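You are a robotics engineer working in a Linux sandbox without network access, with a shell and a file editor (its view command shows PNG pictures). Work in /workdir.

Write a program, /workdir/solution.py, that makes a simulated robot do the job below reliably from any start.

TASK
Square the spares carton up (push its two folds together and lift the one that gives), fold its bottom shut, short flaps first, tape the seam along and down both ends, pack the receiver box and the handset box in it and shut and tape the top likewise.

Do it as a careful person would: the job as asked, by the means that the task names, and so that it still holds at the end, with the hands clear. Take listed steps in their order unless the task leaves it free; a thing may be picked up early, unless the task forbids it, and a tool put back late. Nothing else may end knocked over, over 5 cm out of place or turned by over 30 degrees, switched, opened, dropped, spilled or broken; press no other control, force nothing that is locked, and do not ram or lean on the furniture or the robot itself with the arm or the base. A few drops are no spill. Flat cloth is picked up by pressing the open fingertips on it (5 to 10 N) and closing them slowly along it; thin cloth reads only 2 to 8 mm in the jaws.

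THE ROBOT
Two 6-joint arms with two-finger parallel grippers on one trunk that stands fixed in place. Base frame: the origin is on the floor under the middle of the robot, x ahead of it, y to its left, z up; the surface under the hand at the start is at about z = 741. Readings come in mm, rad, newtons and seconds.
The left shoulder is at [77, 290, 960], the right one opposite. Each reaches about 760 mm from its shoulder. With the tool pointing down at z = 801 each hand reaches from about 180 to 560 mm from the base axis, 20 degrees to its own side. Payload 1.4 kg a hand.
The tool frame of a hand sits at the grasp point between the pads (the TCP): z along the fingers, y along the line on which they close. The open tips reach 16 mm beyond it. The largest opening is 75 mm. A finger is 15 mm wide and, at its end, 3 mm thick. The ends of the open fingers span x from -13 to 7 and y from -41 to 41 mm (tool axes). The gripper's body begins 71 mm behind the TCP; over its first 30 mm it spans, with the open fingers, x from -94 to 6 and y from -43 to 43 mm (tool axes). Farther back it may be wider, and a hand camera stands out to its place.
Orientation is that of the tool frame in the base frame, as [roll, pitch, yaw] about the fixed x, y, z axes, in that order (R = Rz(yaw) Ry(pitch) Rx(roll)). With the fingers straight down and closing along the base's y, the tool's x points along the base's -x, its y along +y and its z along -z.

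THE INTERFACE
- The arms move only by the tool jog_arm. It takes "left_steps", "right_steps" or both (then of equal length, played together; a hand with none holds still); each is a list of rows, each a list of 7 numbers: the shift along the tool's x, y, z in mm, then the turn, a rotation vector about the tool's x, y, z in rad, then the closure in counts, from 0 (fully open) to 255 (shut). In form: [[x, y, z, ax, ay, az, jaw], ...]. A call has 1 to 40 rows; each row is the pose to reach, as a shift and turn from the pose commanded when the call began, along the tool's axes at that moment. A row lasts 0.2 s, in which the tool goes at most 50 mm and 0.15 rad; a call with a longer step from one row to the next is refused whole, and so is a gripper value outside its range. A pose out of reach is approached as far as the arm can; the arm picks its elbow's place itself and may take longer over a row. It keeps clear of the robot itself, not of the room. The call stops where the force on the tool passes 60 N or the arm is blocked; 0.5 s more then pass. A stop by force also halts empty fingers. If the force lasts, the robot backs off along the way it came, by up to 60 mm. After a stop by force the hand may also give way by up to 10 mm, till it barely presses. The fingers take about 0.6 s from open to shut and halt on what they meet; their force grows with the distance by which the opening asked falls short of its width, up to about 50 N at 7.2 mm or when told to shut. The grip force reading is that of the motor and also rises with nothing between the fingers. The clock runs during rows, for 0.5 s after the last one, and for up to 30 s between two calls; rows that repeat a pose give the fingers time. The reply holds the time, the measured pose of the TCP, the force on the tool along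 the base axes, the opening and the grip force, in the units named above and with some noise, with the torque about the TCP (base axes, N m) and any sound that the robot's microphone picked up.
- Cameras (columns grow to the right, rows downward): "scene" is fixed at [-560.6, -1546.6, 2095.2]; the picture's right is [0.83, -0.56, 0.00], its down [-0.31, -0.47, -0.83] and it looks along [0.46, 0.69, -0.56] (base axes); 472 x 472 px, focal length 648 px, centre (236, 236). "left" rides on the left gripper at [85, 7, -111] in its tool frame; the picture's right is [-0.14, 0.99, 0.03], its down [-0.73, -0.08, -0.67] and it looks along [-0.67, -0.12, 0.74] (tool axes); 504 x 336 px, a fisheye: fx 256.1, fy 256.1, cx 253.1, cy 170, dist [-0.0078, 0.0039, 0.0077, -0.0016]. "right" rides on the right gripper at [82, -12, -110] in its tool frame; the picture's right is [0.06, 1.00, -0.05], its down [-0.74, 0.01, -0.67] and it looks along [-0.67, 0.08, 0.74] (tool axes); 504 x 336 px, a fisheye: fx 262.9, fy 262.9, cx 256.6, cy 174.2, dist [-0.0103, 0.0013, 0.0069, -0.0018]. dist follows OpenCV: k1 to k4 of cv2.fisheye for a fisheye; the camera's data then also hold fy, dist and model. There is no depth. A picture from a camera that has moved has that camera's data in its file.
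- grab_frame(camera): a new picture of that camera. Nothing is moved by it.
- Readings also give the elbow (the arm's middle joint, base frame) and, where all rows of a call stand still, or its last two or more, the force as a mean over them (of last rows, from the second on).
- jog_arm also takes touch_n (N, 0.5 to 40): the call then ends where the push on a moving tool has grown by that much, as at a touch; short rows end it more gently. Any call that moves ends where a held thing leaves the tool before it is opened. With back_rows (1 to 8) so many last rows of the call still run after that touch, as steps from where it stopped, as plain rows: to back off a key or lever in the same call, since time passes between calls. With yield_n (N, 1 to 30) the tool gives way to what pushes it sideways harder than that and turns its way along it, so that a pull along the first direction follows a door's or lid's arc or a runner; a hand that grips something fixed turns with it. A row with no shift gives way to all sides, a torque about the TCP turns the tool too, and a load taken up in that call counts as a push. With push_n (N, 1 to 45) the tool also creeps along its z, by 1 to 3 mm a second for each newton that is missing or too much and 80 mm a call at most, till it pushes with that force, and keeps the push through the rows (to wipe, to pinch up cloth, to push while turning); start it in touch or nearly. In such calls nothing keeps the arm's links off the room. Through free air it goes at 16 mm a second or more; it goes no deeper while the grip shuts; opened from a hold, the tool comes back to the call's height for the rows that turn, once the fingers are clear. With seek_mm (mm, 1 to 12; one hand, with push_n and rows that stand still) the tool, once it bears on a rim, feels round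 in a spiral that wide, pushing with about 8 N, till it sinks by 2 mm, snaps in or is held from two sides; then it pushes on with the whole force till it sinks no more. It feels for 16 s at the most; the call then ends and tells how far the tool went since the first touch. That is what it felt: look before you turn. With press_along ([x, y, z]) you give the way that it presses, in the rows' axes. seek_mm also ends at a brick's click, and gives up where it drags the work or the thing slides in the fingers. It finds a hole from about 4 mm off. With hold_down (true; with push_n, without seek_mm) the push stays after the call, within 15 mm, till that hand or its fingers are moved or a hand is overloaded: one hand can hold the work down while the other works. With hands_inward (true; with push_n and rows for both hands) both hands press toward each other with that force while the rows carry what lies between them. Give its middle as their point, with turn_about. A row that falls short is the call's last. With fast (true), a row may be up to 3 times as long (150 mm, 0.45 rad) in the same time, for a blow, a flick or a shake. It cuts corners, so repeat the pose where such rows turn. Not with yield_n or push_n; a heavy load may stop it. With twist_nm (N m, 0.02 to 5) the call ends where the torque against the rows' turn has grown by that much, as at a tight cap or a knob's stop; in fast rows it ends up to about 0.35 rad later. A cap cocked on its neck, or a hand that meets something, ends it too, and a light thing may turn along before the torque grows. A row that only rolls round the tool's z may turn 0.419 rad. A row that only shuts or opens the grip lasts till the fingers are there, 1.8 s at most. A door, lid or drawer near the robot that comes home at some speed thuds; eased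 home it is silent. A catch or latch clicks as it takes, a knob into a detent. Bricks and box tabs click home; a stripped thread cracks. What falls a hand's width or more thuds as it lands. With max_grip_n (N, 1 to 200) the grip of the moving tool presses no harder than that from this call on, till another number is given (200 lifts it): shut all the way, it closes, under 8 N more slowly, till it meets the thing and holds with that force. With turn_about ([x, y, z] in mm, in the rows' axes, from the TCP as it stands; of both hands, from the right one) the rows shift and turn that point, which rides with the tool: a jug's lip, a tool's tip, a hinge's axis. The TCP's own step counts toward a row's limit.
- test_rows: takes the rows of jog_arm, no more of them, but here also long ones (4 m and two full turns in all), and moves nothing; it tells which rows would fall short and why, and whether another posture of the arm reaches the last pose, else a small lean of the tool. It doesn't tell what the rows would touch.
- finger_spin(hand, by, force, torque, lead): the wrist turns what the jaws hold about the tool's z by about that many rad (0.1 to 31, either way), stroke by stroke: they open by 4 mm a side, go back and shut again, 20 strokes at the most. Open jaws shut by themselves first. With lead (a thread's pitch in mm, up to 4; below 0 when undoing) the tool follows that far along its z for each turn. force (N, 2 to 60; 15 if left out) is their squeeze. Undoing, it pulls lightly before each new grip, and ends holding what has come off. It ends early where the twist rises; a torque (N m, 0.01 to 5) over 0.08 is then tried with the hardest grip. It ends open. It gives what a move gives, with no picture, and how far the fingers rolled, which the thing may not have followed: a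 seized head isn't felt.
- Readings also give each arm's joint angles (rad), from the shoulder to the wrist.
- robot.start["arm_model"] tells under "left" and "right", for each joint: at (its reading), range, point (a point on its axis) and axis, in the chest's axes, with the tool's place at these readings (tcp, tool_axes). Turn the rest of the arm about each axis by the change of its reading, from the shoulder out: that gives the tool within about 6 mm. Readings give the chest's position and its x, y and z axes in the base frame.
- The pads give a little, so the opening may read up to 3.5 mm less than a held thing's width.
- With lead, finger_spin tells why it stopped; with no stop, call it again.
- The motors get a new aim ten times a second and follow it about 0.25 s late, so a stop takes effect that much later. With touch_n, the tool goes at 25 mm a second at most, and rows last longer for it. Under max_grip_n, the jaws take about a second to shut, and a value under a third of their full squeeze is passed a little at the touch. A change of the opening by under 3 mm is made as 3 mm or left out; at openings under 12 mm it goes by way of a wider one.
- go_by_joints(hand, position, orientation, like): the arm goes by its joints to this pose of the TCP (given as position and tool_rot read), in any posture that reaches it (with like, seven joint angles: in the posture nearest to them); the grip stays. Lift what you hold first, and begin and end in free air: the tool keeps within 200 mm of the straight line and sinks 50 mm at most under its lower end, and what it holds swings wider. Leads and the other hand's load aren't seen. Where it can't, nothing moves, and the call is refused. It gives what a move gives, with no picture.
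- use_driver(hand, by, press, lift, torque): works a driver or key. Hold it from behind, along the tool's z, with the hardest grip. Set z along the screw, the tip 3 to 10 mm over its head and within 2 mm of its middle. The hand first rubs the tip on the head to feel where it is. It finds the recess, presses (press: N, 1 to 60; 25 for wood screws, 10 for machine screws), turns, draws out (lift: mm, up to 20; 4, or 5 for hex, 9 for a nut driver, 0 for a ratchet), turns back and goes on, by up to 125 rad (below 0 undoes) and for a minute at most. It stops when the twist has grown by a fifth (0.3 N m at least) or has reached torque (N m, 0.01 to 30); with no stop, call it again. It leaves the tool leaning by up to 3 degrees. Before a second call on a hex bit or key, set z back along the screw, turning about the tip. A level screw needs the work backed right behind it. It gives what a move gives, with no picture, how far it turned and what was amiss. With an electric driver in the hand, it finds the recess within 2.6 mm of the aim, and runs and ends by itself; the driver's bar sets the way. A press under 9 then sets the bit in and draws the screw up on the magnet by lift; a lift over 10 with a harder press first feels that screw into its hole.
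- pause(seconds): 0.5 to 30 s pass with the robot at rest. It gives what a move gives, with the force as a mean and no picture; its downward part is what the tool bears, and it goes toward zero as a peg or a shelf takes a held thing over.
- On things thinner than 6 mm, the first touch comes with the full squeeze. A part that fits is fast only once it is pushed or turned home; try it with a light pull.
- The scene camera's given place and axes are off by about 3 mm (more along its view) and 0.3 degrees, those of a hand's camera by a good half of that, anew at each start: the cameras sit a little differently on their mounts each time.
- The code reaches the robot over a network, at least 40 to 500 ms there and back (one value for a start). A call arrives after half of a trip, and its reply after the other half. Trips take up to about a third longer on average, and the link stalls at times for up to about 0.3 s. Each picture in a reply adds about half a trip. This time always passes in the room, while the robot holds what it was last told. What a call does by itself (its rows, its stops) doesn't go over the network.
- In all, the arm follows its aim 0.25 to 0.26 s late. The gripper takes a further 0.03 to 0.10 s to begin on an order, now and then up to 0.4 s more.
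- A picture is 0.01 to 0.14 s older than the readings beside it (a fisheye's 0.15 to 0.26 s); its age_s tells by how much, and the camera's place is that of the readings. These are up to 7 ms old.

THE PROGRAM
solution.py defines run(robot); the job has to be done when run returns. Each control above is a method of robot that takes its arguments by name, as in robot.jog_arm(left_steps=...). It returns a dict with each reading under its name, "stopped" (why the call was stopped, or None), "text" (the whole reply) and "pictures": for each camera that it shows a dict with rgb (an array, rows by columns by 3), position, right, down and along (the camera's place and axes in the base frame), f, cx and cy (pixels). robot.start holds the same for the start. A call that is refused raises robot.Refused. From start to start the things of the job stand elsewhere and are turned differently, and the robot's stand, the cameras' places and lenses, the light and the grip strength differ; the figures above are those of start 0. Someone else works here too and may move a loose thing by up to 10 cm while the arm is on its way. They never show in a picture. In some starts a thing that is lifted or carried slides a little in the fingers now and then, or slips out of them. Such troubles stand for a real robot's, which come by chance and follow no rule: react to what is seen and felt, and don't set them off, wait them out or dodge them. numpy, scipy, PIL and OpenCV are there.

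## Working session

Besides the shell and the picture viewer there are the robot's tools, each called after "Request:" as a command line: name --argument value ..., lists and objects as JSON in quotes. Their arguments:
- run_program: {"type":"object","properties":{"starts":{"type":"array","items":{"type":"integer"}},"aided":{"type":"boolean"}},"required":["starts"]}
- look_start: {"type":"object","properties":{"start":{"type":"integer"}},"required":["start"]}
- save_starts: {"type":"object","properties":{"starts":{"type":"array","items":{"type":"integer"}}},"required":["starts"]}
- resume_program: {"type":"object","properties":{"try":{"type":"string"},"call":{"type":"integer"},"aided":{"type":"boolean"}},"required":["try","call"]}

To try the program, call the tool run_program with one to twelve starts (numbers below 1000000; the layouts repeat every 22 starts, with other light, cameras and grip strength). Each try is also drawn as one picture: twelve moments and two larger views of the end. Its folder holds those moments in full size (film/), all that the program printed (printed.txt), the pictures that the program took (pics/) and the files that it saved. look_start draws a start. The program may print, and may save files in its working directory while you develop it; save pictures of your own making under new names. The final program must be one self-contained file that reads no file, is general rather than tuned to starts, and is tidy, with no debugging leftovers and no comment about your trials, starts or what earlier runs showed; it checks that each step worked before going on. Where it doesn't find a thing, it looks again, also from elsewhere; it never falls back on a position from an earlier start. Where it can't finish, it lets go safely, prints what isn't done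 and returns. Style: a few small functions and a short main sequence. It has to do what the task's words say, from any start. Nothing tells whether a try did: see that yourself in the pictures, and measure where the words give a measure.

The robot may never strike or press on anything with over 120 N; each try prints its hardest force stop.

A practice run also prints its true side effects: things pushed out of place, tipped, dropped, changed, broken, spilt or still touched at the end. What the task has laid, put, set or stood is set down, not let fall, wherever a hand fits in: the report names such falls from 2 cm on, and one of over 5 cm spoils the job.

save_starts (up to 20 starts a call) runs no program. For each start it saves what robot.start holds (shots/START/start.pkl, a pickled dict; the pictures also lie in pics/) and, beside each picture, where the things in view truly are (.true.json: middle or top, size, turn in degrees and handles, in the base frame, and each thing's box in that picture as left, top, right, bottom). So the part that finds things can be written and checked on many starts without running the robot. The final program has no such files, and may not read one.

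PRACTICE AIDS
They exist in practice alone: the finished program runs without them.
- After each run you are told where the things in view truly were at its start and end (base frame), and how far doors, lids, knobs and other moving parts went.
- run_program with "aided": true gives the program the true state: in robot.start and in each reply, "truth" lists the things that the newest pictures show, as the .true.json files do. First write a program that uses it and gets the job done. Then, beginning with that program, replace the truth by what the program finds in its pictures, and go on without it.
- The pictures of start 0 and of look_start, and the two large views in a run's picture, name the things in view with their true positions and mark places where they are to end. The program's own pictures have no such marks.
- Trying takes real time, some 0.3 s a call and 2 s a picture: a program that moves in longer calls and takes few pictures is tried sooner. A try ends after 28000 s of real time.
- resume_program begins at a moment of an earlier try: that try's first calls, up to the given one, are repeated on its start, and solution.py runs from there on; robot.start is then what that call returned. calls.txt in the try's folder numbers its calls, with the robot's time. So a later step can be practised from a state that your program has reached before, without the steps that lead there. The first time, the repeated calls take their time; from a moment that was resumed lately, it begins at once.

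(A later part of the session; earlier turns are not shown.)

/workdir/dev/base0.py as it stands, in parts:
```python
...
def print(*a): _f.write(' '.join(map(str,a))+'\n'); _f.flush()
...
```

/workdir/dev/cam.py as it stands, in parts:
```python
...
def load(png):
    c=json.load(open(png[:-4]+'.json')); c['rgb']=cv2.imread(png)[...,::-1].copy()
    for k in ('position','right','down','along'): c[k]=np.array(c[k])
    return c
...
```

View /workdir/v/a.png

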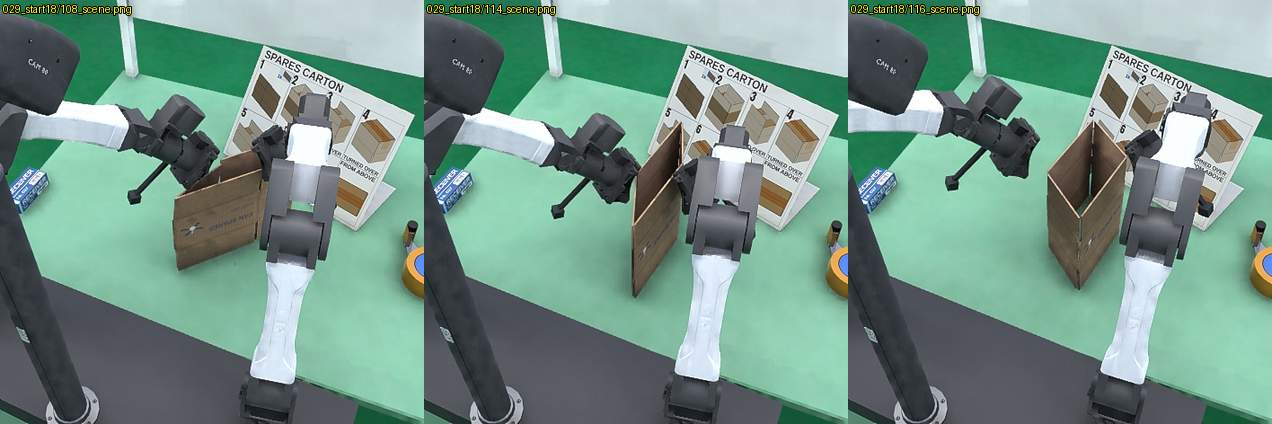

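```bash
cd /workdir; ls; ls dev; cat dev/geo.py dev/motion.py
```

```text
dev
pics
runs
shots
solution.py
start0
v
PARTS
base0.py
build.py
cam.py
camerr.py
coll.py
dev.py
dry.py
geo.py
gunk.py
kin.py
last.sh
layouts.py
log.txt
m.py
m_square.py
motion.py
sheet.py
t1.py
x1.py
import numpy as np
from scipy.spatial.transform import Rotation

X, Y, Z = np.eye(3)


def unit(v):
    return np.asarray(v, float) / np.linalg.norm(v)


def heading(deg):
    return np.array([np.cos(np.radians(deg)), np.sin(np.radians(deg)), 0.0])


def bearing(v):
    return np.degrees(np.arctan2(v[1], v[0]))


def wrap(deg, period=360):
    return (deg + period / 2) % period - period / 2


def spin(vector):
    """Rotation matrix of a rotation vector (rad)."""
    angle = np.linalg.norm(vector)
    x, y, z = np.asarray(vector) / max(angle, 1e-12)
    k = np.array([[0, -z, y], [z, 0, -x], [-y, x, 0]])
    return np.eye(3) + np.sin(angle) * k + (1 - np.cos(angle)) * k @ k


def turn(axis, deg):
    return spin(np.radians(deg) * np.asarray(axis))


def rotvec(matrix):
    return Rotation.from_matrix(matrix).as_rotvec()


def tool_axes(fingers, closing):
    """Tool orientation with z along `fingers` and y as near to `closing` as can be."""
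    z = unit(fingers)
    x = unit(np.cross(closing, z))
    return np.c_[x, np.cross(z, x), z]


def pointing(yaw, pitch=0, roll=0):
    """Fingers raised by `pitch` from straight down toward `yaw`, then rolled about themselves."""
    return turn(Z, yaw) @ turn(Y, -pitch) @ np.diag([-1.0, 1, -1]) @ turn(Z, roll)


SHOULDER = {"left": np.array([60.0, 300, 960]), "right": np.array([60.0, -300, 960])}
UPPER_ARM, FOREARM, WRIST_LINK = np.array([0, 0, 264.0]), np.array([245.0, 0, 60]), 74.0
WRIST_IN_TOOL = np.array([-44.0, 0, -166.3])
TOOL_ON_FLANGE = np.array([[0, 0, 1.0], [0, 1, 0], [-1, 0, 0]])
JOINT_LIMITS = np.array([[-140, 140], [-88, 118], [-70, 85], [-88, 88], [-88, 88], [-118, 118]])
JOINT_AXES = (Z, Y, Y, Y, Z, X)
JOINT_STIFFNESS = np.array([80e3, 80e3, 80e3, 10e3, 10e3, 10e3])
JOINT_LAG = np.array([0.22, 0.55, 0.5, 0.45, 0.4, 0.3])


def links(side, joints):
    """Origins and orientations of the six links at these joint angles (deg)."""
    offsets = (0 * X, 20 * X, UPPER_ARM, FOREARM, WRIST_LINK * X, 0 * X)
    p, R, out = SHOULDER[side], np.eye(3), []
    for offset, axis, angle in zip(offsets, JOINT_AXES, joints):
        p, R = p + R @ offset, R @ turn(axis, angle)
        out.append((p, R))
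    return out


def forward(side, joints):
    p, R = links(side, joints)[-1]
    R = R @ TOOL_ON_FLANGE
    return p - R @ WRIST_IN_TOOL, R


def inverse(side, p, R):
    """Joint angles (deg) for a tool pose, and the least room (deg) that they leave to their limits."""
    wrist = p + R @ WRIST_IN_TOOL - SHOULDER[side]
    swing = bearing(wrist)
    M = turn(Z, -swing) @ R @ TOOL_ON_FLANGE.T
    pitch = np.arctan2(-M[2, 0], M[0, 0])
    yaw, roll = np.arcsin(np.clip(M[1, 0], -1, 1)), np.arctan2(-M[1, 2], M[1, 1])
    out = np.hypot(*wrist[:2]) - 20 - WRIST_LINK * np.cos(pitch)
    up = wrist[2] + WRIST_LINK * np.sin(pitch)
    a, b, c = UPPER_ARM[2], np.linalg.norm(FOREARM), np.hypot(out, up)
    bend = np.arccos(np.clip((c * c - a * a - b * b) / (2 * a * b), -1, 1))
    lift = np.arctan2(out, up) - np.arctan2(b * np.sin(bend), a + b * np.cos(bend))
    elbow = bend - np.arctan2(FOREARM[0], FOREARM[2])
    joints = np.r_[swing, np.degrees([lift, elbow, pitch - lift - elbow, yaw, roll])]
    room = min((joints - JOINT_LIMITS[:, 0]).min(), (JOINT_LIMITS[:, 1] - joints).min())
    return joints, room - max(0, c - a - b)


class Trouble(Exception):
    """A step did not work."""


class Aim:
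    """Where a hand is to be, how wide its jaws are, and with what force it pushes at a point of the tool."""

    def __init__(self, p, R, width, push=(0, 0, 0), at=(0, 0, 16)):
        self.p, self.R, self.width = np.array(p, float), R, width
        self.push, self.at = np.array(push, float), np.array(at, float)

    def but(self, **changes):
        return Aim(**{**vars(self), **changes})

    def shifted(self, by, **changes):
        return self.but(p=self.p + by, **changes)

    def toward(self, other, share):
        R = self.R @ spin(share * rotvec(self.R.T @ other.R))
        return Aim(self.p + share * (other.p - self.p), R, self.width + share * (other.width - self.width),
                   self.push + share * (other.push - self.push), other.at)

    @property
    def tip(self):
        return self.p + self.R @ self.at


def tip_at(point, R, width, push=(0, 0, 0), at=(0, 0, 16)):
    return Aim(point - R @ at, R, width, push, at)


def give(side, joints, point, force):
    """How far (deg) the soft joints must be led ahead for the arm to exert this force at this point."""
    torques = [R @ axis @ np.cross(point - p, force) for (p, R), axis in zip(links(side, joints), JOINT_AXES)]
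    return np.degrees(torques / JOINT_STIFFNESS)


class Hand:
    def __init__(self, rig, side):
        self.rig, self.side = rig, side
        self.skew, self.offset = np.eye(3), np.zeros(3)
        self.weight, self.weight_at = 0.0, np.zeros(3)
        self.trim = np.zeros(6)
        self.commanded = self.reading()
        self.aim = Aim(*self.commanded, self.width())

    def reading(self):
        state = self.rig.state
        R = Rotation.from_euler("xyz", state[self.side + "_tool_rot"]).as_matrix()
        return np.array(state[self.side + "_position"]), R

    def width(self):
        return self.rig.state[self.side + "_grip_width"]

    def now(self):
        p, R = self.reading()
        return self.aim.but(p=p + self.offset, R=R @ self.skew)

    def joints(self, aim):
        return inverse(self.side, aim.p - self.offset, aim.R @ self.skew.T)

    def command(self, aim):
        joints, room = self.joints(aim)
        if room < 0:
            raise Trouble(f"the {self.side} hand cannot reach {aim.p.round()} {joints.round()}")
        load = (give(self.side, joints, aim.tip, aim.push)
                + give(self.side, joints, aim.p + aim.R @ self.weight_at, self.weight * Z))
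        joints = joints + load + self.trim * (JOINT_LAG + 0.05 * abs(load))
        return forward(self.side, np.clip(joints, JOINT_LIMITS[:, 0] + 1, JOINT_LIMITS[:, 1] - 1))


class Rig:
    def __init__(self, robot):
        self.robot, self.state = robot, robot.start
        self.left, self.right = Hand(self, "left"), Hand(self, "right")

    def play(self, tracks):
        """Send one row for each aim of the tracks, which are of equal length."""
        for first in range(0, len(next(iter(tracks.values()))), 40):
            rows = {}
            for hand, aims in tracks.items():
                p0, R0 = hand.commanded
                steps = rows[hand.side + "_steps"] = []
                for aim in aims[first:first + 40]:
                    hand.trim = np.clip(hand.trim + (hand.joints(aim)[0] - hand.joints(hand.aim)[0]) / 0.2, -1, 1)
                    p, R = hand.commanded = hand.command(aim)
                    hand.aim = aim
                    steps.append([*(R0.T @ (p - p0)).tolist(), *rotvec(R0.T @ R).tolist(),
                                  int(np.clip(round(255 * (1 - aim.width / 75)), 0, 255))])
            self.state = self.robot.jog_arm(**rows)
            if self.state["stopped"] or "short" in self.state["text"]:
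                raise Trouble("stopped")

    def move(self, paths, speed=100, rest=0):
        """Lead each hand through its aims (lists of equal length) in straight lines, at `speed` mm/s."""
        paths = {hand: [hand.aim] + (way if isinstance(way, list) else [way]) for hand, way in paths.items()}
        tracks = {hand: [] for hand in paths}
        for leg in range(1, len(next(iter(paths.values())))):
            count = 1
            for hand, way in paths.items():
                (p0, R0), (p1, R1) = hand.command(way[leg - 1]), hand.command(way[leg])
                length = max(np.linalg.norm(p1 - p0), 250 * np.linalg.norm(rotvec(R0.T @ R1)))
                count = max(count, int(np.ceil(length / min(0.2 * speed, 32))))
            for hand, way in paths.items():
                tracks[hand] += [way[leg - 1].toward(way[leg], (i + 1) / count) for i in range(count)]
        self.play({hand: track + track[-1:] * rest for hand, track in tracks.items()})

    def swing(self, aims, speed=160):
        """Go to these aims through free air by turning each joint evenly."""
        paths = {}
        for hand, aim in aims.items():
            start, end = hand.joints(hand.aim)[0], hand.joints(aim)[0]
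            paths[hand] = []
            for share in np.linspace(0, 1, 7)[1:-1]:
                p, R = forward(hand.side, start + share * (end - start))
                paths[hand].append(hand.aim.toward(aim, share).but(p=p + hand.offset, R=R @ hand.skew))
            paths[hand].append(aim)
        self.move(paths, speed)
```

```bash
cd /workdir; cat dev/x1.py dev/dev.py dev/build.py dev/dry.py dev/last.sh dev/m.py dev/m_square.py
```

```text
def upright(hand,point,across):
    options=[tool_axes(-Z,s*across) for s in(1,-1)]
    return max(options,key=lambda R:hand.joints(Aim(point,R,0))[1]-abs(hand.joints(Aim(point,R,0))[0][5])/10)
def park(rig,name,to):
    L=rig.left; t=rig.robot.T[name]; c=np.array(t['centre']); c[2]=rig.table+28
    g=Aim(c,upright(L,c,heading(t['yaw']+90)),75)
    rig.swing({L:g.shifted(70*Z)}); rig.move({L:g}); rig.move({L:g.but(width=t['size'][1]-4)},rest=3)
    rig.move({L:L.aim.shifted(70*Z)})
    p=np.r_[to,c[2]]; d=Aim(p,upright(L,p,Y),L.aim.width)
    rig.swing({L:d.shifted(70*Z)}); rig.move({L:d}); rig.move({L:d.but(width=75)},rest=2); rig.move({L:L.aim.shifted(100*Z)})
def carton(rig):
    c=rig.robot.T['spares carton']; return np.r_[c['centre'][:2],rig.table],c['yaw']
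def drag(rig,to,yaw):
    L,Rh=rig.left,rig.right; o,a=carton(rig)
    def on(o,a,f): return {L:tip_at(o-60*heading(a)+6*Z,pointing(a+90,10),50,-f*Z),Rh:tip_at(o+110*heading(a)+6*Z,pointing(a+90,10),50,-f*Z)}
    rig.swing({h:x.shifted(50*Z) for h,x in on(o,a,0).items()})
    rig.move(on(o,a,0)); rig.move(on(o,a,3))
    rig.move(on(np.r_[to,rig.table],yaw,3),60)
    rig.move({h:h.aim.shifted(60*Z,push=0*Z) for h in (L,Rh)})
def square(rig):
    L,Rh=rig.left,rig.right; o,a=carton(rig); u=heading(a); look=lambda c='scene':rig.robot.grab_frame(camera=c)
    stop=tip_at(o-120*u,pointing(a,50,-90),0); push=tip_at(o+265*u,pointing(a,-8),50,at=(7,0,16))
    rig.swing({L:stop.shifted(60*Z),Rh:push.shifted(60*Z)})
    rig.move({L:stop.but(push=-2*Z),Rh:push.but(push=-2*Z)})
    rig.move({L:stop.shifted(22*u,push=-4*Z),Rh:push.shifted(-25*u,push=-1*Z)},50)
    rig.move({L:L.aim.but(push=-10*Z+12*u),Rh:Rh.aim.but(push=-12*u)},50)
    def fold(deg,tilt,f,r=140,down=8):
        t=np.radians(deg); return tip_at(o+u*(102+r*np.cos(t))+Z*(r*np.sin(t)-down),pointing(a,tilt),50,f,(7,0,16))
    rig.move({Rh:fold(15,-8,-12*u)},30)
    rig.move({Rh:fold(30,-8,-6*u,down=12),L:L.aim.but(push=-6*Z+6*u)},40)
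    look()
    rig.move({Rh:fold(50,-8,-3*u,down=16),L:L.aim.but(push=-5*Z+3*u)},40)
    rig.move({Rh:[fold(70,-8,-2*u,down=20),fold(90,-8,-2*u,down=20)]},40)
    rig.move({Rh:[fold(105,-5,-2*u-1*Z,120,0),fold(120,0,-2*u-3*Z,120,0)]},40)
    look()
    rig.move({L:stop.shifted(-90*u+15*Z)},60)
    for d in (130,140,150):
        rig.move({Rh:fold(d,0,-3*Z,120,-4)},40)
    look()
    rig.move({Rh:[fold(d,-5,0*Z,120,-4) for d in(135,120,105,90)]},50)
    rig.move({Rh:Rh.aim.shifted(60*u+20*Z)},50)
    look()
def clampR(side,a,phi,beta):
    s=1 if side=='left' else -1
    return turn(Z,a+90)@turn(Y,phi)@tool_axes(-s*Y,s*X)@turn(Y,-beta)
def clamp(rig,c,a,phi,gap,f,beta=28,w=50):
    return {h:tip_at(c-s*(102+gap)*heading(a),clampR(h.side,a,phi,beta),w,s*f*heading(a)) for h,s in((rig.left,1),(rig.right,-1))}
def standup(rig,to,a1,hd=-52):
    L=rig.left; o,a0=carton(rig); R0=pointing(hd,90,90); g=np.array([-84,0,71.]); o1=np.r_[to,rig.table]
    def at(t,z,w=0):
        k=max(0,t-10)/80; M=turn(Z,a0+k*(a1-a0)+90)@turn(Y,t); return Aim(o+k*(o1-o)+z*Z+M@g,M@R0,w)
    first=at(10,72,50).but(p=at(0,72).p)
    rig.swing({L:first.shifted(-75*heading(a0+90-20)+60*Z)})
    rig.move({L:[first.shifted(-75*heading(a0+90-20)),first]})
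    rig.robot.grab_frame(camera='scene')
    rig.move({L:first.but(width=0)},rest=4)
    for t,z in((15,115),(30,140),(60,155),(90,140)): rig.move({L:at(t,z)})
    rig.robot.grab_frame(camera='scene')
    rig.move({L:at(90,120)},40)
    rig.move({L:at(90,120,50)},rest=3)
    rig.move({L:L.aim.shifted(70*Z+50*Y)})


# ---------------- dev only ----------------
import pickle, base64, builtins, traceback
np.set_printoptions(precision=1, suppress=True, linewidth=250)
_f = open('log.txt', 'w')
def log(*a): _f.write(' '.join(map(str, a)) + '\n'); _f.flush()
def _short(n): return n.replace('spares carton', 'c').replace(' flap', '').replace(' bottom', 'B').replace(' top', 'T').replace(' wall','W').replace('c ','').replace('front','f').replace('back','b').replace('left','l').replace('right','r')
class Spy:
    def __init__(s, robot, n=0):
        s.r, s.n, s.start, s.Refused, s.rig = robot, n, robot.start, robot.Refused, None
        s.T = {t['name']: t for t in robot.start.get('truth', [])}; s.states = {}; s.rec = []
    def __getattr__(s, name):
        def call(**kw):
            r = getattr(s.r, name)(**kw); s.n += 1
            s.T.update({t['name']: t for t in r.get('truth', [])})
            s.rec.append((s.n, name, {k: v for k, v in r.items() if k != 'pictures'}, {c: {k: v for k, v in p.items()} for c, p in r.get('pictures', {}).items()}))
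            o = [f'#{s.n} {name[:4]}', kw.get('camera', r.get('time', ''))]
            if s.rig is not None:
                if 'left_position' in r:
                    s.rig.state = r
                    for h in (s.rig.left, s.rig.right):
                        if h.side + '_steps' in kw:
                            a = h.now(); o += [h.side[0].upper(), h.aim.tip.round(), 'e', a.tip - h.aim.tip, np.degrees(rotvec(a.R @ h.aim.R.T)).round(), 'w%.0f' % h.width(), 'F', np.round(r[h.side+'_contact_force'])]
                s.snap()
            ex = ' | '.join(l for l in r['text'].split('\n') if not l.startswith(('time:', 'left_', 'right_', 'chest ', 'right joints allow', 'left joints allow', 'taken')))
            if ex: o += ['TEXT', ex]
            log(*o)
            t = sorted(f"{_short(t['name'])}={t['now']:.0f}" for t in r.get('truth', []) if 'now' in t and abs(t['now']) > 2 and 'back wall' not in t['name'])
            t += [f"{t['name'][:3]}{[int(x) for x in t['centre']]}y{t.get('yaw',0):.0f}t{t.get('tilt','')}" for t in r.get('truth', []) if t['name'] in SHOW]
            if t and t != s.__dict__.get('_t'): log('        ', *t); s._t = t
            return r
        return call
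    def snap(s):
        rig = s.rig; robot, state = rig.robot, rig.state
        rig.robot, rig.state = None, {k: v for k, v in state.items() if k not in ('pictures', 'truth', 'text')}
        s.states[s.n] = _dumps(rig); rig.robot, rig.state = robot, state
SHOW = ['spares carton']
import io
class _P(pickle.Pickler):
    def persistent_id(s, o):
        return o.__name__ if isinstance(o, type) and globals().get(o.__name__) is o and o.__module__ == __name__ else None
class _U(pickle.Unpickler):
    def persistent_load(s, n): return globals()[n]
def _dumps(o):
    b = io.BytesIO(); _P(b).dump(o); return b.getvalue()
def run(robot):
    spy = Spy(robot, RESUME_N)
    try:
        if RESUME:
            rig = _U(io.BytesIO(base64.b64decode(RESUME))).load(); rig.robot = spy
        else:
            rig = Rig(spy)
        spy.rig = rig
        main(rig)
    except Exception:
        log(traceback.format_exc()); builtins.print(traceback.format_exc()[-600:])
    if spy.rig is not None: spy.snap()
    pickle.dump(spy.states, open('states.pkl', 'wb')); pickle.dump(spy.rec, open('rec.pkl', 'wb'))
#!/usr/bin/env python3
"""build.py main.py [try call]"""
import sys,pickle,base64,glob,os
os.chdir('/workdir/dev')
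parts=[p for p in open('PARTS').read().split()]
src=''.join(open(p).read() for p in parts)+open('dev.py').read()
if len(sys.argv)>2:
    d=glob.glob(f'../runs/{sys.argv[2]}*')[0]; n=int(sys.argv[3])
    st=pickle.load(open(d+'/states.pkl','rb'))[n]
    src+=f'RESUME_N={n}\nRESUME={base64.b64encode(st)!r}\n'
else: src+='RESUME_N=0\nRESUME=None\n'
src+=open(sys.argv[1]).read()
compile(src,'solution.py','exec'); open('../solution.py','w').write(src)
"""dry.py [run call]: run solution.py on a fake robot to catch unreachable poses"""
import sys,pickle,glob,os,numpy as np
sys.path.insert(0,'/workdir/dev'); os.makedirs('/tmp/dry',exist_ok=True); os.chdir('/tmp/dry')
d=glob.glob(f'/workdir/runs/{sys.argv[1]}*')[0]; n=int(sys.argv[2]); T={}; last=None
for k,name,r,p in pickle.load(open(d+'/rec.pkl','rb')):
    if k<=n:
        T.update({t['name']:t for t in r.get('truth',[])})
        if 'left_position' in r: last=r
for a in sys.argv[3:]: exec(a)
last=dict(last,truth=list(T.values()),text='',stopped=None)
class Fake:
    start=last; Refused=RuntimeError
    def __getattr__(s,n): return lambda **k:last
g={'__name__':'sol'}; exec(compile(open('/workdir/solution.py').read(),'/workdir/solution.py','exec'),g); g['run'](Fake())
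#!/bin/bash
# last.sh nlog npics cols scale : tail of the newest run's log, sheet of its last pictures
cd /workdir; R=$(ls -d runs/* | tail -1); date; echo $R; tail -n ${1:-30} $R/log.txt | cut -c1-220 | sed 's/\. / /g; s/\.\]/]/g; s/  */ /g; s/\[ /[/g'
[ "${2:-0}" -gt 0 ] && dev/sheet.py v/a.png ${3:-3} ${4:-1} $(ls $R/pics/*.png | tail -n $2); true
def main(rig):
    L,Rh=rig.left,rig.right; look=lambda c='scene':rig.robot.grab_frame(camera=c)
    look(); c=np.array([475,-66,904.]); a=-74; u=heading(a)
    def at(deg,r=50,gap=0,p=35):
        t=np.radians(deg); o={}
        for h,s in((L,1),(Rh,-1)):
            i=s*u; along=Z*np.cos(t)+i*np.sin(t); out=Z*np.sin(t)-i*np.cos(t)
            o[h]=tip_at(c-102*i+r*along+(6+gap)*out,pointing(a+90-55*s,42),0)
        return o
    rig.move({L:L.aim.shifted(120*Y+20*Z)})
    rig.swing(at(0,gap=40))
    for d in (30,60,90,110,135):
        rig.move({h:[at(x)[h] for x in np.linspace(0,d,5)] for h in(L,Rh)},60,rest=2)
        if d in(90,135): look()
        rig.move({h:[at(x)[h] for x in np.linspace(d,-5,5)] for h in(L,Rh)},80,rest=2)
    look()
def main(rig):
    L,Rh=rig.left,rig.right; T=rig.robot.T; look=lambda c='scene':rig.robot.grab_frame(camera=c)
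    c=T['spares carton']; a=c['yaw']; u=heading(a); o=np.array(c['centre']); o[2]=c['foot_top_z'][0]
    stop=tip_at(o-120*u,pointing(a,50,-90),0); push=tip_at(o+265*u,pointing(a,-8),50,at=(7,0,16))
    rig.swing({L:stop.shifted(60*Z),Rh:push.shifted(60*Z)})
    rig.move({L:stop.but(push=-2*Z),Rh:push.but(push=-2*Z)})
    rig.move({L:stop.shifted(22*u,push=-3*Z),Rh:push.shifted(-25*u,push=-1*Z)},50)
    rig.move({L:L.aim.but(push=-4*Z+12*u),Rh:Rh.aim.but(push=-12*u)},50)
    def fold(deg,tilt,f,r=140,down=8):
        t=np.radians(deg); return tip_at(o+u*(102+r*np.cos(t))+Z*(r*np.sin(t)-down),pointing(a,tilt),50,f,(7,0,16))
    rig.move({Rh:fold(15,-8,-12*u)},30)
    rig.move({Rh:fold(30,-8,-6*u,down=12),L:L.aim.but(push=-4*Z+6*u)},40)
    look()
    rig.move({Rh:fold(50,-8,-3*u,down=16),L:L.aim.but(push=-3*Z+3*u)},40)
    rig.move({Rh:[fold(70,0,-2*u,down=20),fold(90,10,-2*u,down=20)]},40)
    look()
    rig.move({Rh:fold(108,25,-2*u-3*Z,down=20)},40)
    look()
    rig.move({L:stop.shifted(-70*u+15*Z)},60)
    for d in (120,130,140):
        rig.move({Rh:fold(d,25,-3*Z,down=18)},40)
    look()
    rig.move({Rh:[fold(125,25,0*Z,down=10),fold(110,20,0*Z,down=10),fold(95,15,0*Z,down=10),fold(70,10,0*Z,down=0),fold(70,10,0*Z,down=-40)]},50)
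    look()
```

```bash
cd /workdir; ls runs; ls runs/027*/ runs/027*/pics runs/027*/film; tail -n 30 runs/029*/log.txt | cut -c1-250; python3 -c "
import pickle,json
r=pickle.load(open('runs/027_start18/rec.pkl','rb'))
for t in r[-1][2]['truth']: print(json.dumps(t))
"
```

```text
003_start0
004_start0
005_start18
006_start18
007_start18
008_start19
009_start19
010_start19
011_start19
013_start19
014_start18
015_start18
016_start18
017_start18
018_start18
019_start18
020_start18
021_start18
022_start18
023_start18
023_start3
024_start18
025_start18
026_start18
027_start18
028_start18
029_start18
runs/027_start18/:
calls.txt
film
film.png
log.txt
pics
printed.txt
rec.pkl
solution.py
states.pkl

runs/027_start18/film:
00_88s.png
01_94s.png
02_95s.png
03_95s.png
04_101s.png
05_113s.png
06_117s.png
07_125s.png
08_127s.png
09_127s.png
10_132s.png
11_133s.png

runs/027_start18/pics:
072_scene.json
072_scene.png
083_scene.json
083_scene.png
090_scene.json
090_scene.png
094_scene.json
094_scene.png
095_right.json
095_right.png
#73 grab scene
         lW=85 rW=85 spa[404, -80, 856]y-74t90
#74 jog_ 134.3 L [ 542.  116. 1019.] e [-0.1  2.1 -4.2] [0. 0. 0.] w50 F [-1. -2. -3.]
#75 jog_ 137.6 L [434.  76. 954.] e [-0.1  1.  -1. ] [-0.  0.  0.] w0 F [ 2. -2.  2.] R [ 516. -208.  954.] e [-1.5  0.4 -0.1] [-0.  0. -0.] w0 F [-7.  0. -3.]
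#76 jog_ 140.3 L [452.  13. 950.] e [ 1.1 13.3 -1.5] [2. 0. 2.] w0 F [-2.  2.  0.] R [ 498. -145.  950.] e [  9.2 -14.1  -1. ] [-2. -1. -2.] w0 F [ 4. -3.  0.]
         lB=10 lW=80 rB=8 rW=80 spa[414, -79, 856]y-70t90
#77 jog_ 142.4 L [444.  42. 953.] e [-0.7  1.  -1.6] [-0.  0.  0.] w0 F [ 3. -2.  2.] R [ 506. -174.  953.] e [-2.  -0.2 -0.4] [-0.  0.  0.] w0 F [-3.  1. -1.]
         lW=78 rW=78 spa[415, -79, 856]y-65t90
#78 jog_ 145.3 L [458.  -7. 934.] e [5.5 9.  6.5] [ 1. -1.  2.] w0 F [-3.  4.  1.] R [ 492. -125.  934.] e [18.  -8.6 14.1] [-0. -4. -1.] w0 F [ 5. -3.  4.]
         fB=-2 lB=5 lW=34 rW=34 spa[447, -56, 856]y-51t90
#79 jog_ 147.4 L [444.  42. 953.] e [-0.2  1.2 -0.7] [-0.  0. -0.] w0 F [ 2. -2.  1.] R [ 506. -174.  953.] e [-1.1  0.7  0.6] [-0.  0. -0.] w0 F [-4.  2. -2.]
         lW=66 rW=66 spa[431, -78, 856]y-50t90
#80 jog_ 150.3 L [461. -16. 910.] e [ 6.5  6.3 10.4] [-0. -1.  1.] w0 F [-1.  3.  4.] R [ 489. -116.  910.] e [27.8  2.2 37.1] [ 3. -7. -1.] w0 F [ 3. -4. 11.]
         fB=-6 lB=7 lW=22 rW=22 spa[441, -48, 856]y-40t90
#81 grab scene
#82 jog_ 153.4 L [444.  42. 953.] e [-0.6  0.4 -1.2] [-0.  0.  0.] w0 F [ 2. -2.  1.] R [ 506. -174.  953.] e [-1.7  0.4  0.1] [-0.  0. -0.] w0 F [-5.  2. -1.]
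         lW=58 rW=58 spa[416, -95, 856]y-36t90
#83 jog_ 156.3 L [460. -15. 893.] e [6.  2.5 9.1] [-0. -2.  1.] w0 F [1. 2. 3.] R [ 490. -117.  893.] e [24.7 12.8 51.7] [ 6. -7.  0.] w0 F [ 2. -2. 14.]
         fB=-9 fT=-6 lB=8 lW=22 rB=-5 rW=22 spa[422, -58, 856]y-24t90
#84 jog_ 159.2 L [444.  42. 953.] e [ 0.9  0.2 -0.7] [ 0. -0. -0.] w0 F [ 2. -2.  0.] R [ 506. -174.  953.] e [-1.   0.2 -0.3] [-0.  0.  0.] w0 F [-3.  0. -2.]
         lW=58 rW=58 spa[410, -102, 856]y-30t90
#85 jog_ 163.0 L [458.  -6. 873.] e [ 5.4 -1.2  7.5] [-1. -1.  0.] w0 F [-0.  0.  2.] R [ 492. -126.  873.] e [ 0.8  4.  -1.3] [ 2. -0.  0.] w0 F [1. 0. 1.]
         lW=28 rW=28 spa[425, -94, 856]y-6t90
#86 grab scene
#87 jog_ 166.1 L [444.  42. 953.] e [ 0.8  0.1 -0.3] [-0.  0. -0.] w0 F [ 2. -2.  0.] R [ 506. -174.  953.] e [-1.  -0.   0.1] [-0.  0.  0.] w0 F [-1.  2. -0.]
         lW=58 rW=58 spa[463, -125, 856]y-6t90
#88 grab scene
{"name": "spares carton", "centre": [404.0, -80.0, 856.0], "size": [200.0, 101.0, 4.0], "yaw": -74.0, "tilt": 90, "foot_top_z": [806.0, 907.0]}
{"name": "receiver box", "centre": [420.0, 471.0, 754.0], "size": [120.0, 56.0, 38.0], "yaw": 1.0, "tilt": 0, "foot_top_z": [735.0, 773.0]}
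{"name": "spares carton back bottom flap", "centre": [545.0, -52.0, 943.0], "handles": [[553.0, -83.0, 970.0]], "moves": "turns", "axis": [0.28, -0.96, 0.0], "pivot": [545.0, -52.0, 907.0], "now": 1.1, "shut_open": [90.0, 0.0]}
{"name": "spares carton left bottom flap", "centre": [447.0, 32.0, 939.0], "handles": [[469.0, 36.0, 966.0]], "moves": "turns", "axis": [0.98, 0.19, 0.0], "pivot": [447.0, 32.0, 903.0], "now": 0.0, "shut_open": [90.0, 0.0]}
{"name": "spares carton back wall", "centre": [545.0, -52.0, 856.0], "moves": "turns", "axis": [0.0, 0.0, 1.0], "pivot": [571.0, -149.0, 856.0], "now": 95.2, "shut_open": [90.0, 0.0]}
{"name": "spares carton front bottom flap", "centre": [405.0, -80.0, 943.0], "handles": [[396.0, -48.0, 970.0]], "moves": "turns", "axis": [-0.28, 0.96, 0.0], "pivot": [404.0, -80.0, 907.0], "now": 0.4, "shut_open": [90.0, 0.0]}
{"name": "spares carton left wall", "centre": [447.0, 32.0, 856.0], "moves": "turns", "axis": [0.0, 0.0, 1.0], "pivot": [516.0, 44.0, 856.0], "now": 84.8, "shut_open": [90.0, 0.0]}
{"name": "spares carton right bottom flap", "centre": [503.0, -164.0, 939.0], "handles": [[481.0, -168.0, 966.0]], "moves": "turns", "axis": [-0.98, -0.19, 0.0], "pivot": [503.0, -164.0, 903.0], "now": -0.0, "shut_open": [90.0, 0.0]}
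{"name": "spares carton right wall", "centre": [503.0, -164.0, 856.0], "moves": "turns", "axis": [0.0, 0.0, 1.0], "pivot": [434.0, -175.0, 856.0], "now": 84.8, "shut_open": [90.0, 0.0]}
{"name": "spares carton back top flap", "centre": [545.0, -52.0, 770.0], "handles": [[546.0, -52.0, 743.0]], "moves": "turns", "axis": [-0.28, 0.96, 0.0], "pivot": [545.0, -52.0, 806.0], "now": -0.2, "shut_open": [90.0, 0.0]}
{"name": "spares carton left top flap", "centre": [447.0, 31.0, 774.0], "handles": [[447.0, 31.0, 747.0]], "moves": "turns", "axis": [-0.98, -0.19, 0.0], "pivot": [447.0, 32.0, 810.0], "now": 1.3, "shut_open": [90.0, 0.0]}
{"name": "spares carton front top flap", "centre": [405.0, -79.0, 770.0], "handles": [[406.0, -79.0, 743.0]], "moves": "turns", "axis": [0.28, -0.96, 0.0], "pivot": [404.0, -80.0, 806.0], "now": 1.4, "shut_open": [90.0, 0.0]}
{"name": "spares carton right top flap", "centre": [503.0, -164.0, 774.0], "handles": [[503.0, -164.0, 747.0]], "moves": "turns", "axis": [0.98, 0.19, 0.0], "pivot": [503.0, -164.0, 810.0], "now": 0.0, "shut_open": [90.0, 0.0]}
{"name": "blue tape gun", "centre": [559.0, -539.0, 764.0], "size": [307.0, 125.0, 58.0], "yaw": 61.0, "tilt": 0, "foot_top_z": [735.0, 793.0], "handles": [[528.0, -629.0, 764.0]]}
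{"name": "carton leaflet", "centre": [798.0, -151.0, 868.0], "size": [420.0, 193.0, 265.0], "yaw": -107.0, "tilt": 0, "foot_top_z": [735.0, 1000.0]}
```

View /workdir/start0/pics/000_scene.png

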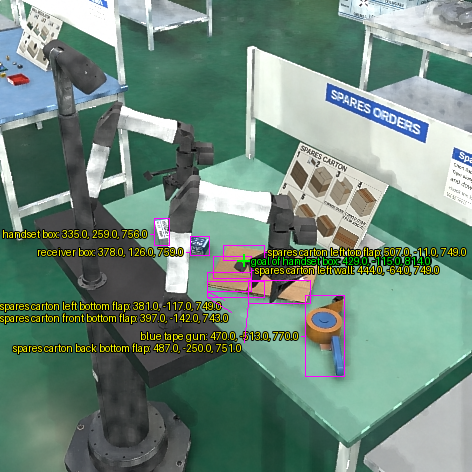

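```bash
cd /workdir; ls -t v | head -40; ls runs/003*/pics runs/004*/pics; cat dev/coll.py dev/gunk.py dev/cam.py dev/sheet.py
```

```text
a.png
layouts.png
b.png
scenes3.png
scenes2.png
scenes1.png
scenes0.png
s0.png
runs/003_start0/pics:
000_left.json
000_left.png
000_right.json
000_right.png
000_scene.json
000_scene.png
002_right.json
002_right.png
004_right.json
004_right.png
006_right.json
006_right.png
009_right.json
009_right.png
013_right.json
013_right.png
015_right.json
015_right.png
018_right.json
018_right.png
020_right.json
020_right.png
022_right.json
022_right.png
024_right.json
024_right.png
025_scene.json
025_scene.png
027_right.json
027_right.png
028_left.json
028_left.png
031_right.json
031_right.png

runs/004_start0/pics:
000_left.json
000_left.png
000_right.json
000_right.png
000_scene.json
000_scene.png
002_right.json
002_right.png
005_right.json
005_right.png
007_right.json
007_right.png
010_right.json
010_right.png
012_right.json
012_right.png
014_right.json
014_right.png
017_right.json
017_right.png
019_right.json
019_right.png
021_right.json
021_right.png
024_right.json
024_right.png
026_right.json
026_right.png
029_right.json
029_right.png
031_right.json
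031_right.png
036_right.json
036_right.png
037_scene.json
037_scene.png
039_right.json
039_right.png
040_left.json
040_left.png
043_right.json
043_right.png
from geo import *
np.set_printoptions(precision=1,suppress=True,linewidth=220)
def seg(a,b,n=6): return np.linspace(a,b,n)
def hand_points(w):
    P=[]
    front=[(7,16,3),(11,0,5),(14,-15,8),(20,-40,18),(20,-62,23)]
    back=[(-7,16,3),(-15,0,5),(-25,-15,7),(-46,-46,12),(-68,-58,16),(-92,-62,20)]
    for s in(1,-1):
        for e in(front,back):
            for a,b in zip(e,e[1:]):
                for k in(0,1): P+=list(seg([a[0],s*(w/2+k*a[2]),a[1]],[b[0],s*(w/2+k*b[2]),b[1]],4))
    for z in(-71,-101):
        for y in(-43,0,43): P+=list(seg([-94,y,z],[6,y,z],5))
    for z in(-125,-150,-175,-195):
        for a in range(0,360,45): P.append(np.array([-44,0,z])+31*heading(a))
    P+=list(seg([-10,0,-122],[85,0,-122],6))
    for y in(-27,0,27): P+=[[104,y,-120],[87,y,-101],[87,y,-139],[69,y,-120]]
    return np.array(P,float)
_H={}
def arm_points(side,p,R,w=0):
    q,room=inverse(side,p,R); L=links(side,q)
    if w not in _H: _H[w]=hand_points(w)
    P=[p+_H[w]@R.T]
    o,M=L[3]
    P.append(o+np.array([np.array([74,0,z])+32*heading(a) for z in(40,92) for a in range(0,360,45)]+[np.array([36*np.cos(a),y,36*np.sin(a)]) for y in(-36,36) for a in np.arange(8)*np.pi/4])@M.T)
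    o,M=L[2]
    P.append(o+np.array([[x,y,60+z] for x in range(0,240,40) for y in(-25,25) for z in(-25,25)])@M.T)
    return np.vstack(P),q,room
def boxdist(P,c,R,half):
    d=np.abs((P-c)@R)-half
    return np.linalg.norm(np.maximum(d,0),axis=-1)+np.minimum(d.max(-1),0)
def plate(P): return boxdist(P,np.array([0,0,865.]),np.eye(3),np.array([125,400,30.])).min()
from coll import *
def gunR(d,n):
    d=heading(d); n=np.radians(n); gx=-Z*np.cos(n)+d*np.sin(n); gz=np.cross(Z,d); return np.c_[gx,np.cross(gz,gx),gz]
def grasp(tau): return np.array([-192,34,-3.]),pointing(180,-tau)
def tapepath(c,d,top):
    D=heading(d); c=np.r_[c,top]
    return [(c-114*D-45*Z,8),(c-114*D+12*Z,5),(c+12*Z,-30),(c+114*D+12*Z,-58),(c+114*D-45*Z,-62),(c+120*D-45*Z,-25)]
def room(c,d,tau,tops=(912,842)):
    g,G=grasp(tau); m=[]
    for top in tops:
        for p,n in tapepath(c,d,top):
            R=gunR(d,n); m.append(inverse('right',p+R@g,R@G)[1])
    return min(m)
if __name__=='__main__':
  for tau in (-20,0,15,30):
    print('tau',tau)
    for d in range(0,360,20):
        r=sorted(((room((x,y),d,tau),x,y) for x in range(400,581,45) for y in range(-200,101,50)),reverse=True)
        if r[0][0]>0: print('  d',d,[(int(a),x,y) for a,x,y in r[:4]],sum(a>8 for a,_,_ in r),'at(480,-30): %d'%room((480,-30),d,tau))
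import numpy as np, cv2, json, glob, pickle
def project(c,P):
    d=np.asarray(P,float)-np.asarray(c['position'])
    x,y,z=d@np.asarray(c['right']),d@np.asarray(c['down']),d@np.asarray(c['along'])
    if c.get('model')=='fisheye':
        r=np.hypot(x,y)+1e-9; t=np.arctan2(r,z); k=c['dist']
        s=t*(1+k[0]*t**2+k[1]*t**4+k[2]*t**6+k[3]*t**8)/r
        return np.stack([c['cx']+c['f']*x*s,c['cy']+c['fy']*y*s],-1)
    return np.stack([c['cx']+c['f']*x/z,c['cy']+c['f']*y/z],-1)
def ray(c,uv):
    uv=np.asarray(uv,float)
    x=(uv[...,0]-c['cx'])/c['f']; y=(uv[...,1]-c['cy'])/c.get('fy',c['f']); z=np.ones_like(x)
    if c.get('model')=='fisheye':
        rd=np.hypot(x,y)+1e-9; t=rd.copy(); k=c['dist']
        for _ in range(8): t=rd/(1+k[0]*t**2+k[1]*t**4+k[2]*t**6+k[3]*t**8)
        x,y,z=x/rd*np.sin(t),y/rd*np.sin(t),np.cos(t)
    d=x[...,None]*np.asarray(c['right'])+y[...,None]*np.asarray(c['down'])+z[...,None]*np.asarray(c['along'])
    return d/np.linalg.norm(d,axis=-1,keepdims=True)
def load(png):
    c=json.load(open(png[:-4]+'.json')); c['rgb']=cv2.imread(png)[...,::-1].copy()
    for k in ('position','right','down','along'): c[k]=np.array(c[k])
    return c
def truth(i):
    T={}
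    for f in glob.glob(f'/workdir/shots/{i}/pics/*.true.json'):
        for t in json.load(open(f))['things']: T[t['name']]=t
    return T
def start(i): return pickle.load(open(f'/workdir/shots/{i}/start.pkl','rb'))
def ortho(c,o,ex,ey,w,h,s):
    u,v=np.meshgrid((np.arange(w)-w/2)/s,(h/2-np.arange(h))/s)
    uv=(project(c,np.array(o)+u[...,None]*np.array(ex)+v[...,None]*np.array(ey))-0.5).astype(np.float32)
    return cv2.remap(c['rgb'],uv[...,0],uv[...,1],cv2.INTER_CUBIC)
def save(f,rgb): cv2.imwrite(f,np.ascontiguousarray(rgb[...,::-1]))
#!/usr/bin/env python3
"""sheet.py out cols scale files...  (hand cams turned upright)"""
import sys
from PIL import Image, ImageDraw
out,cols,sc=sys.argv[1],int(sys.argv[2]),float(sys.argv[3]); fs=sys.argv[4:]
ims=[]
for f in fs:
    crop=None
    if '@' in f: f,c=f.split('@'); crop=tuple(map(int,c.split(',')))
    im=Image.open(f).convert('RGB')
    if f.endswith('_left.png') or f.endswith('_right.png'): im=im.rotate(180)
    if crop: im=im.crop(crop)
    im=im.resize((int(im.width*sc),int(im.height*sc)),Image.LANCZOS)
    ImageDraw.Draw(im).text((3,3),'/'.join(f.split('/')[-3::2]),fill=(255,255,0),stroke_width=1,stroke_fill=(0,0,0))
    ims.append(im)
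rows=[ims[i:i+cols] for i in range(0,len(ims),cols)]
W=Image.new('RGB',(max(sum(i.width for i in r) for r in rows),sum(max(i.height for i in r) for r in rows)))
y=0
for r in rows:
    x=0
    for i in r: W.paste(i,(x,y)); x+=i.width
    y+=max(i.height for i in r)
W.save(out)
```

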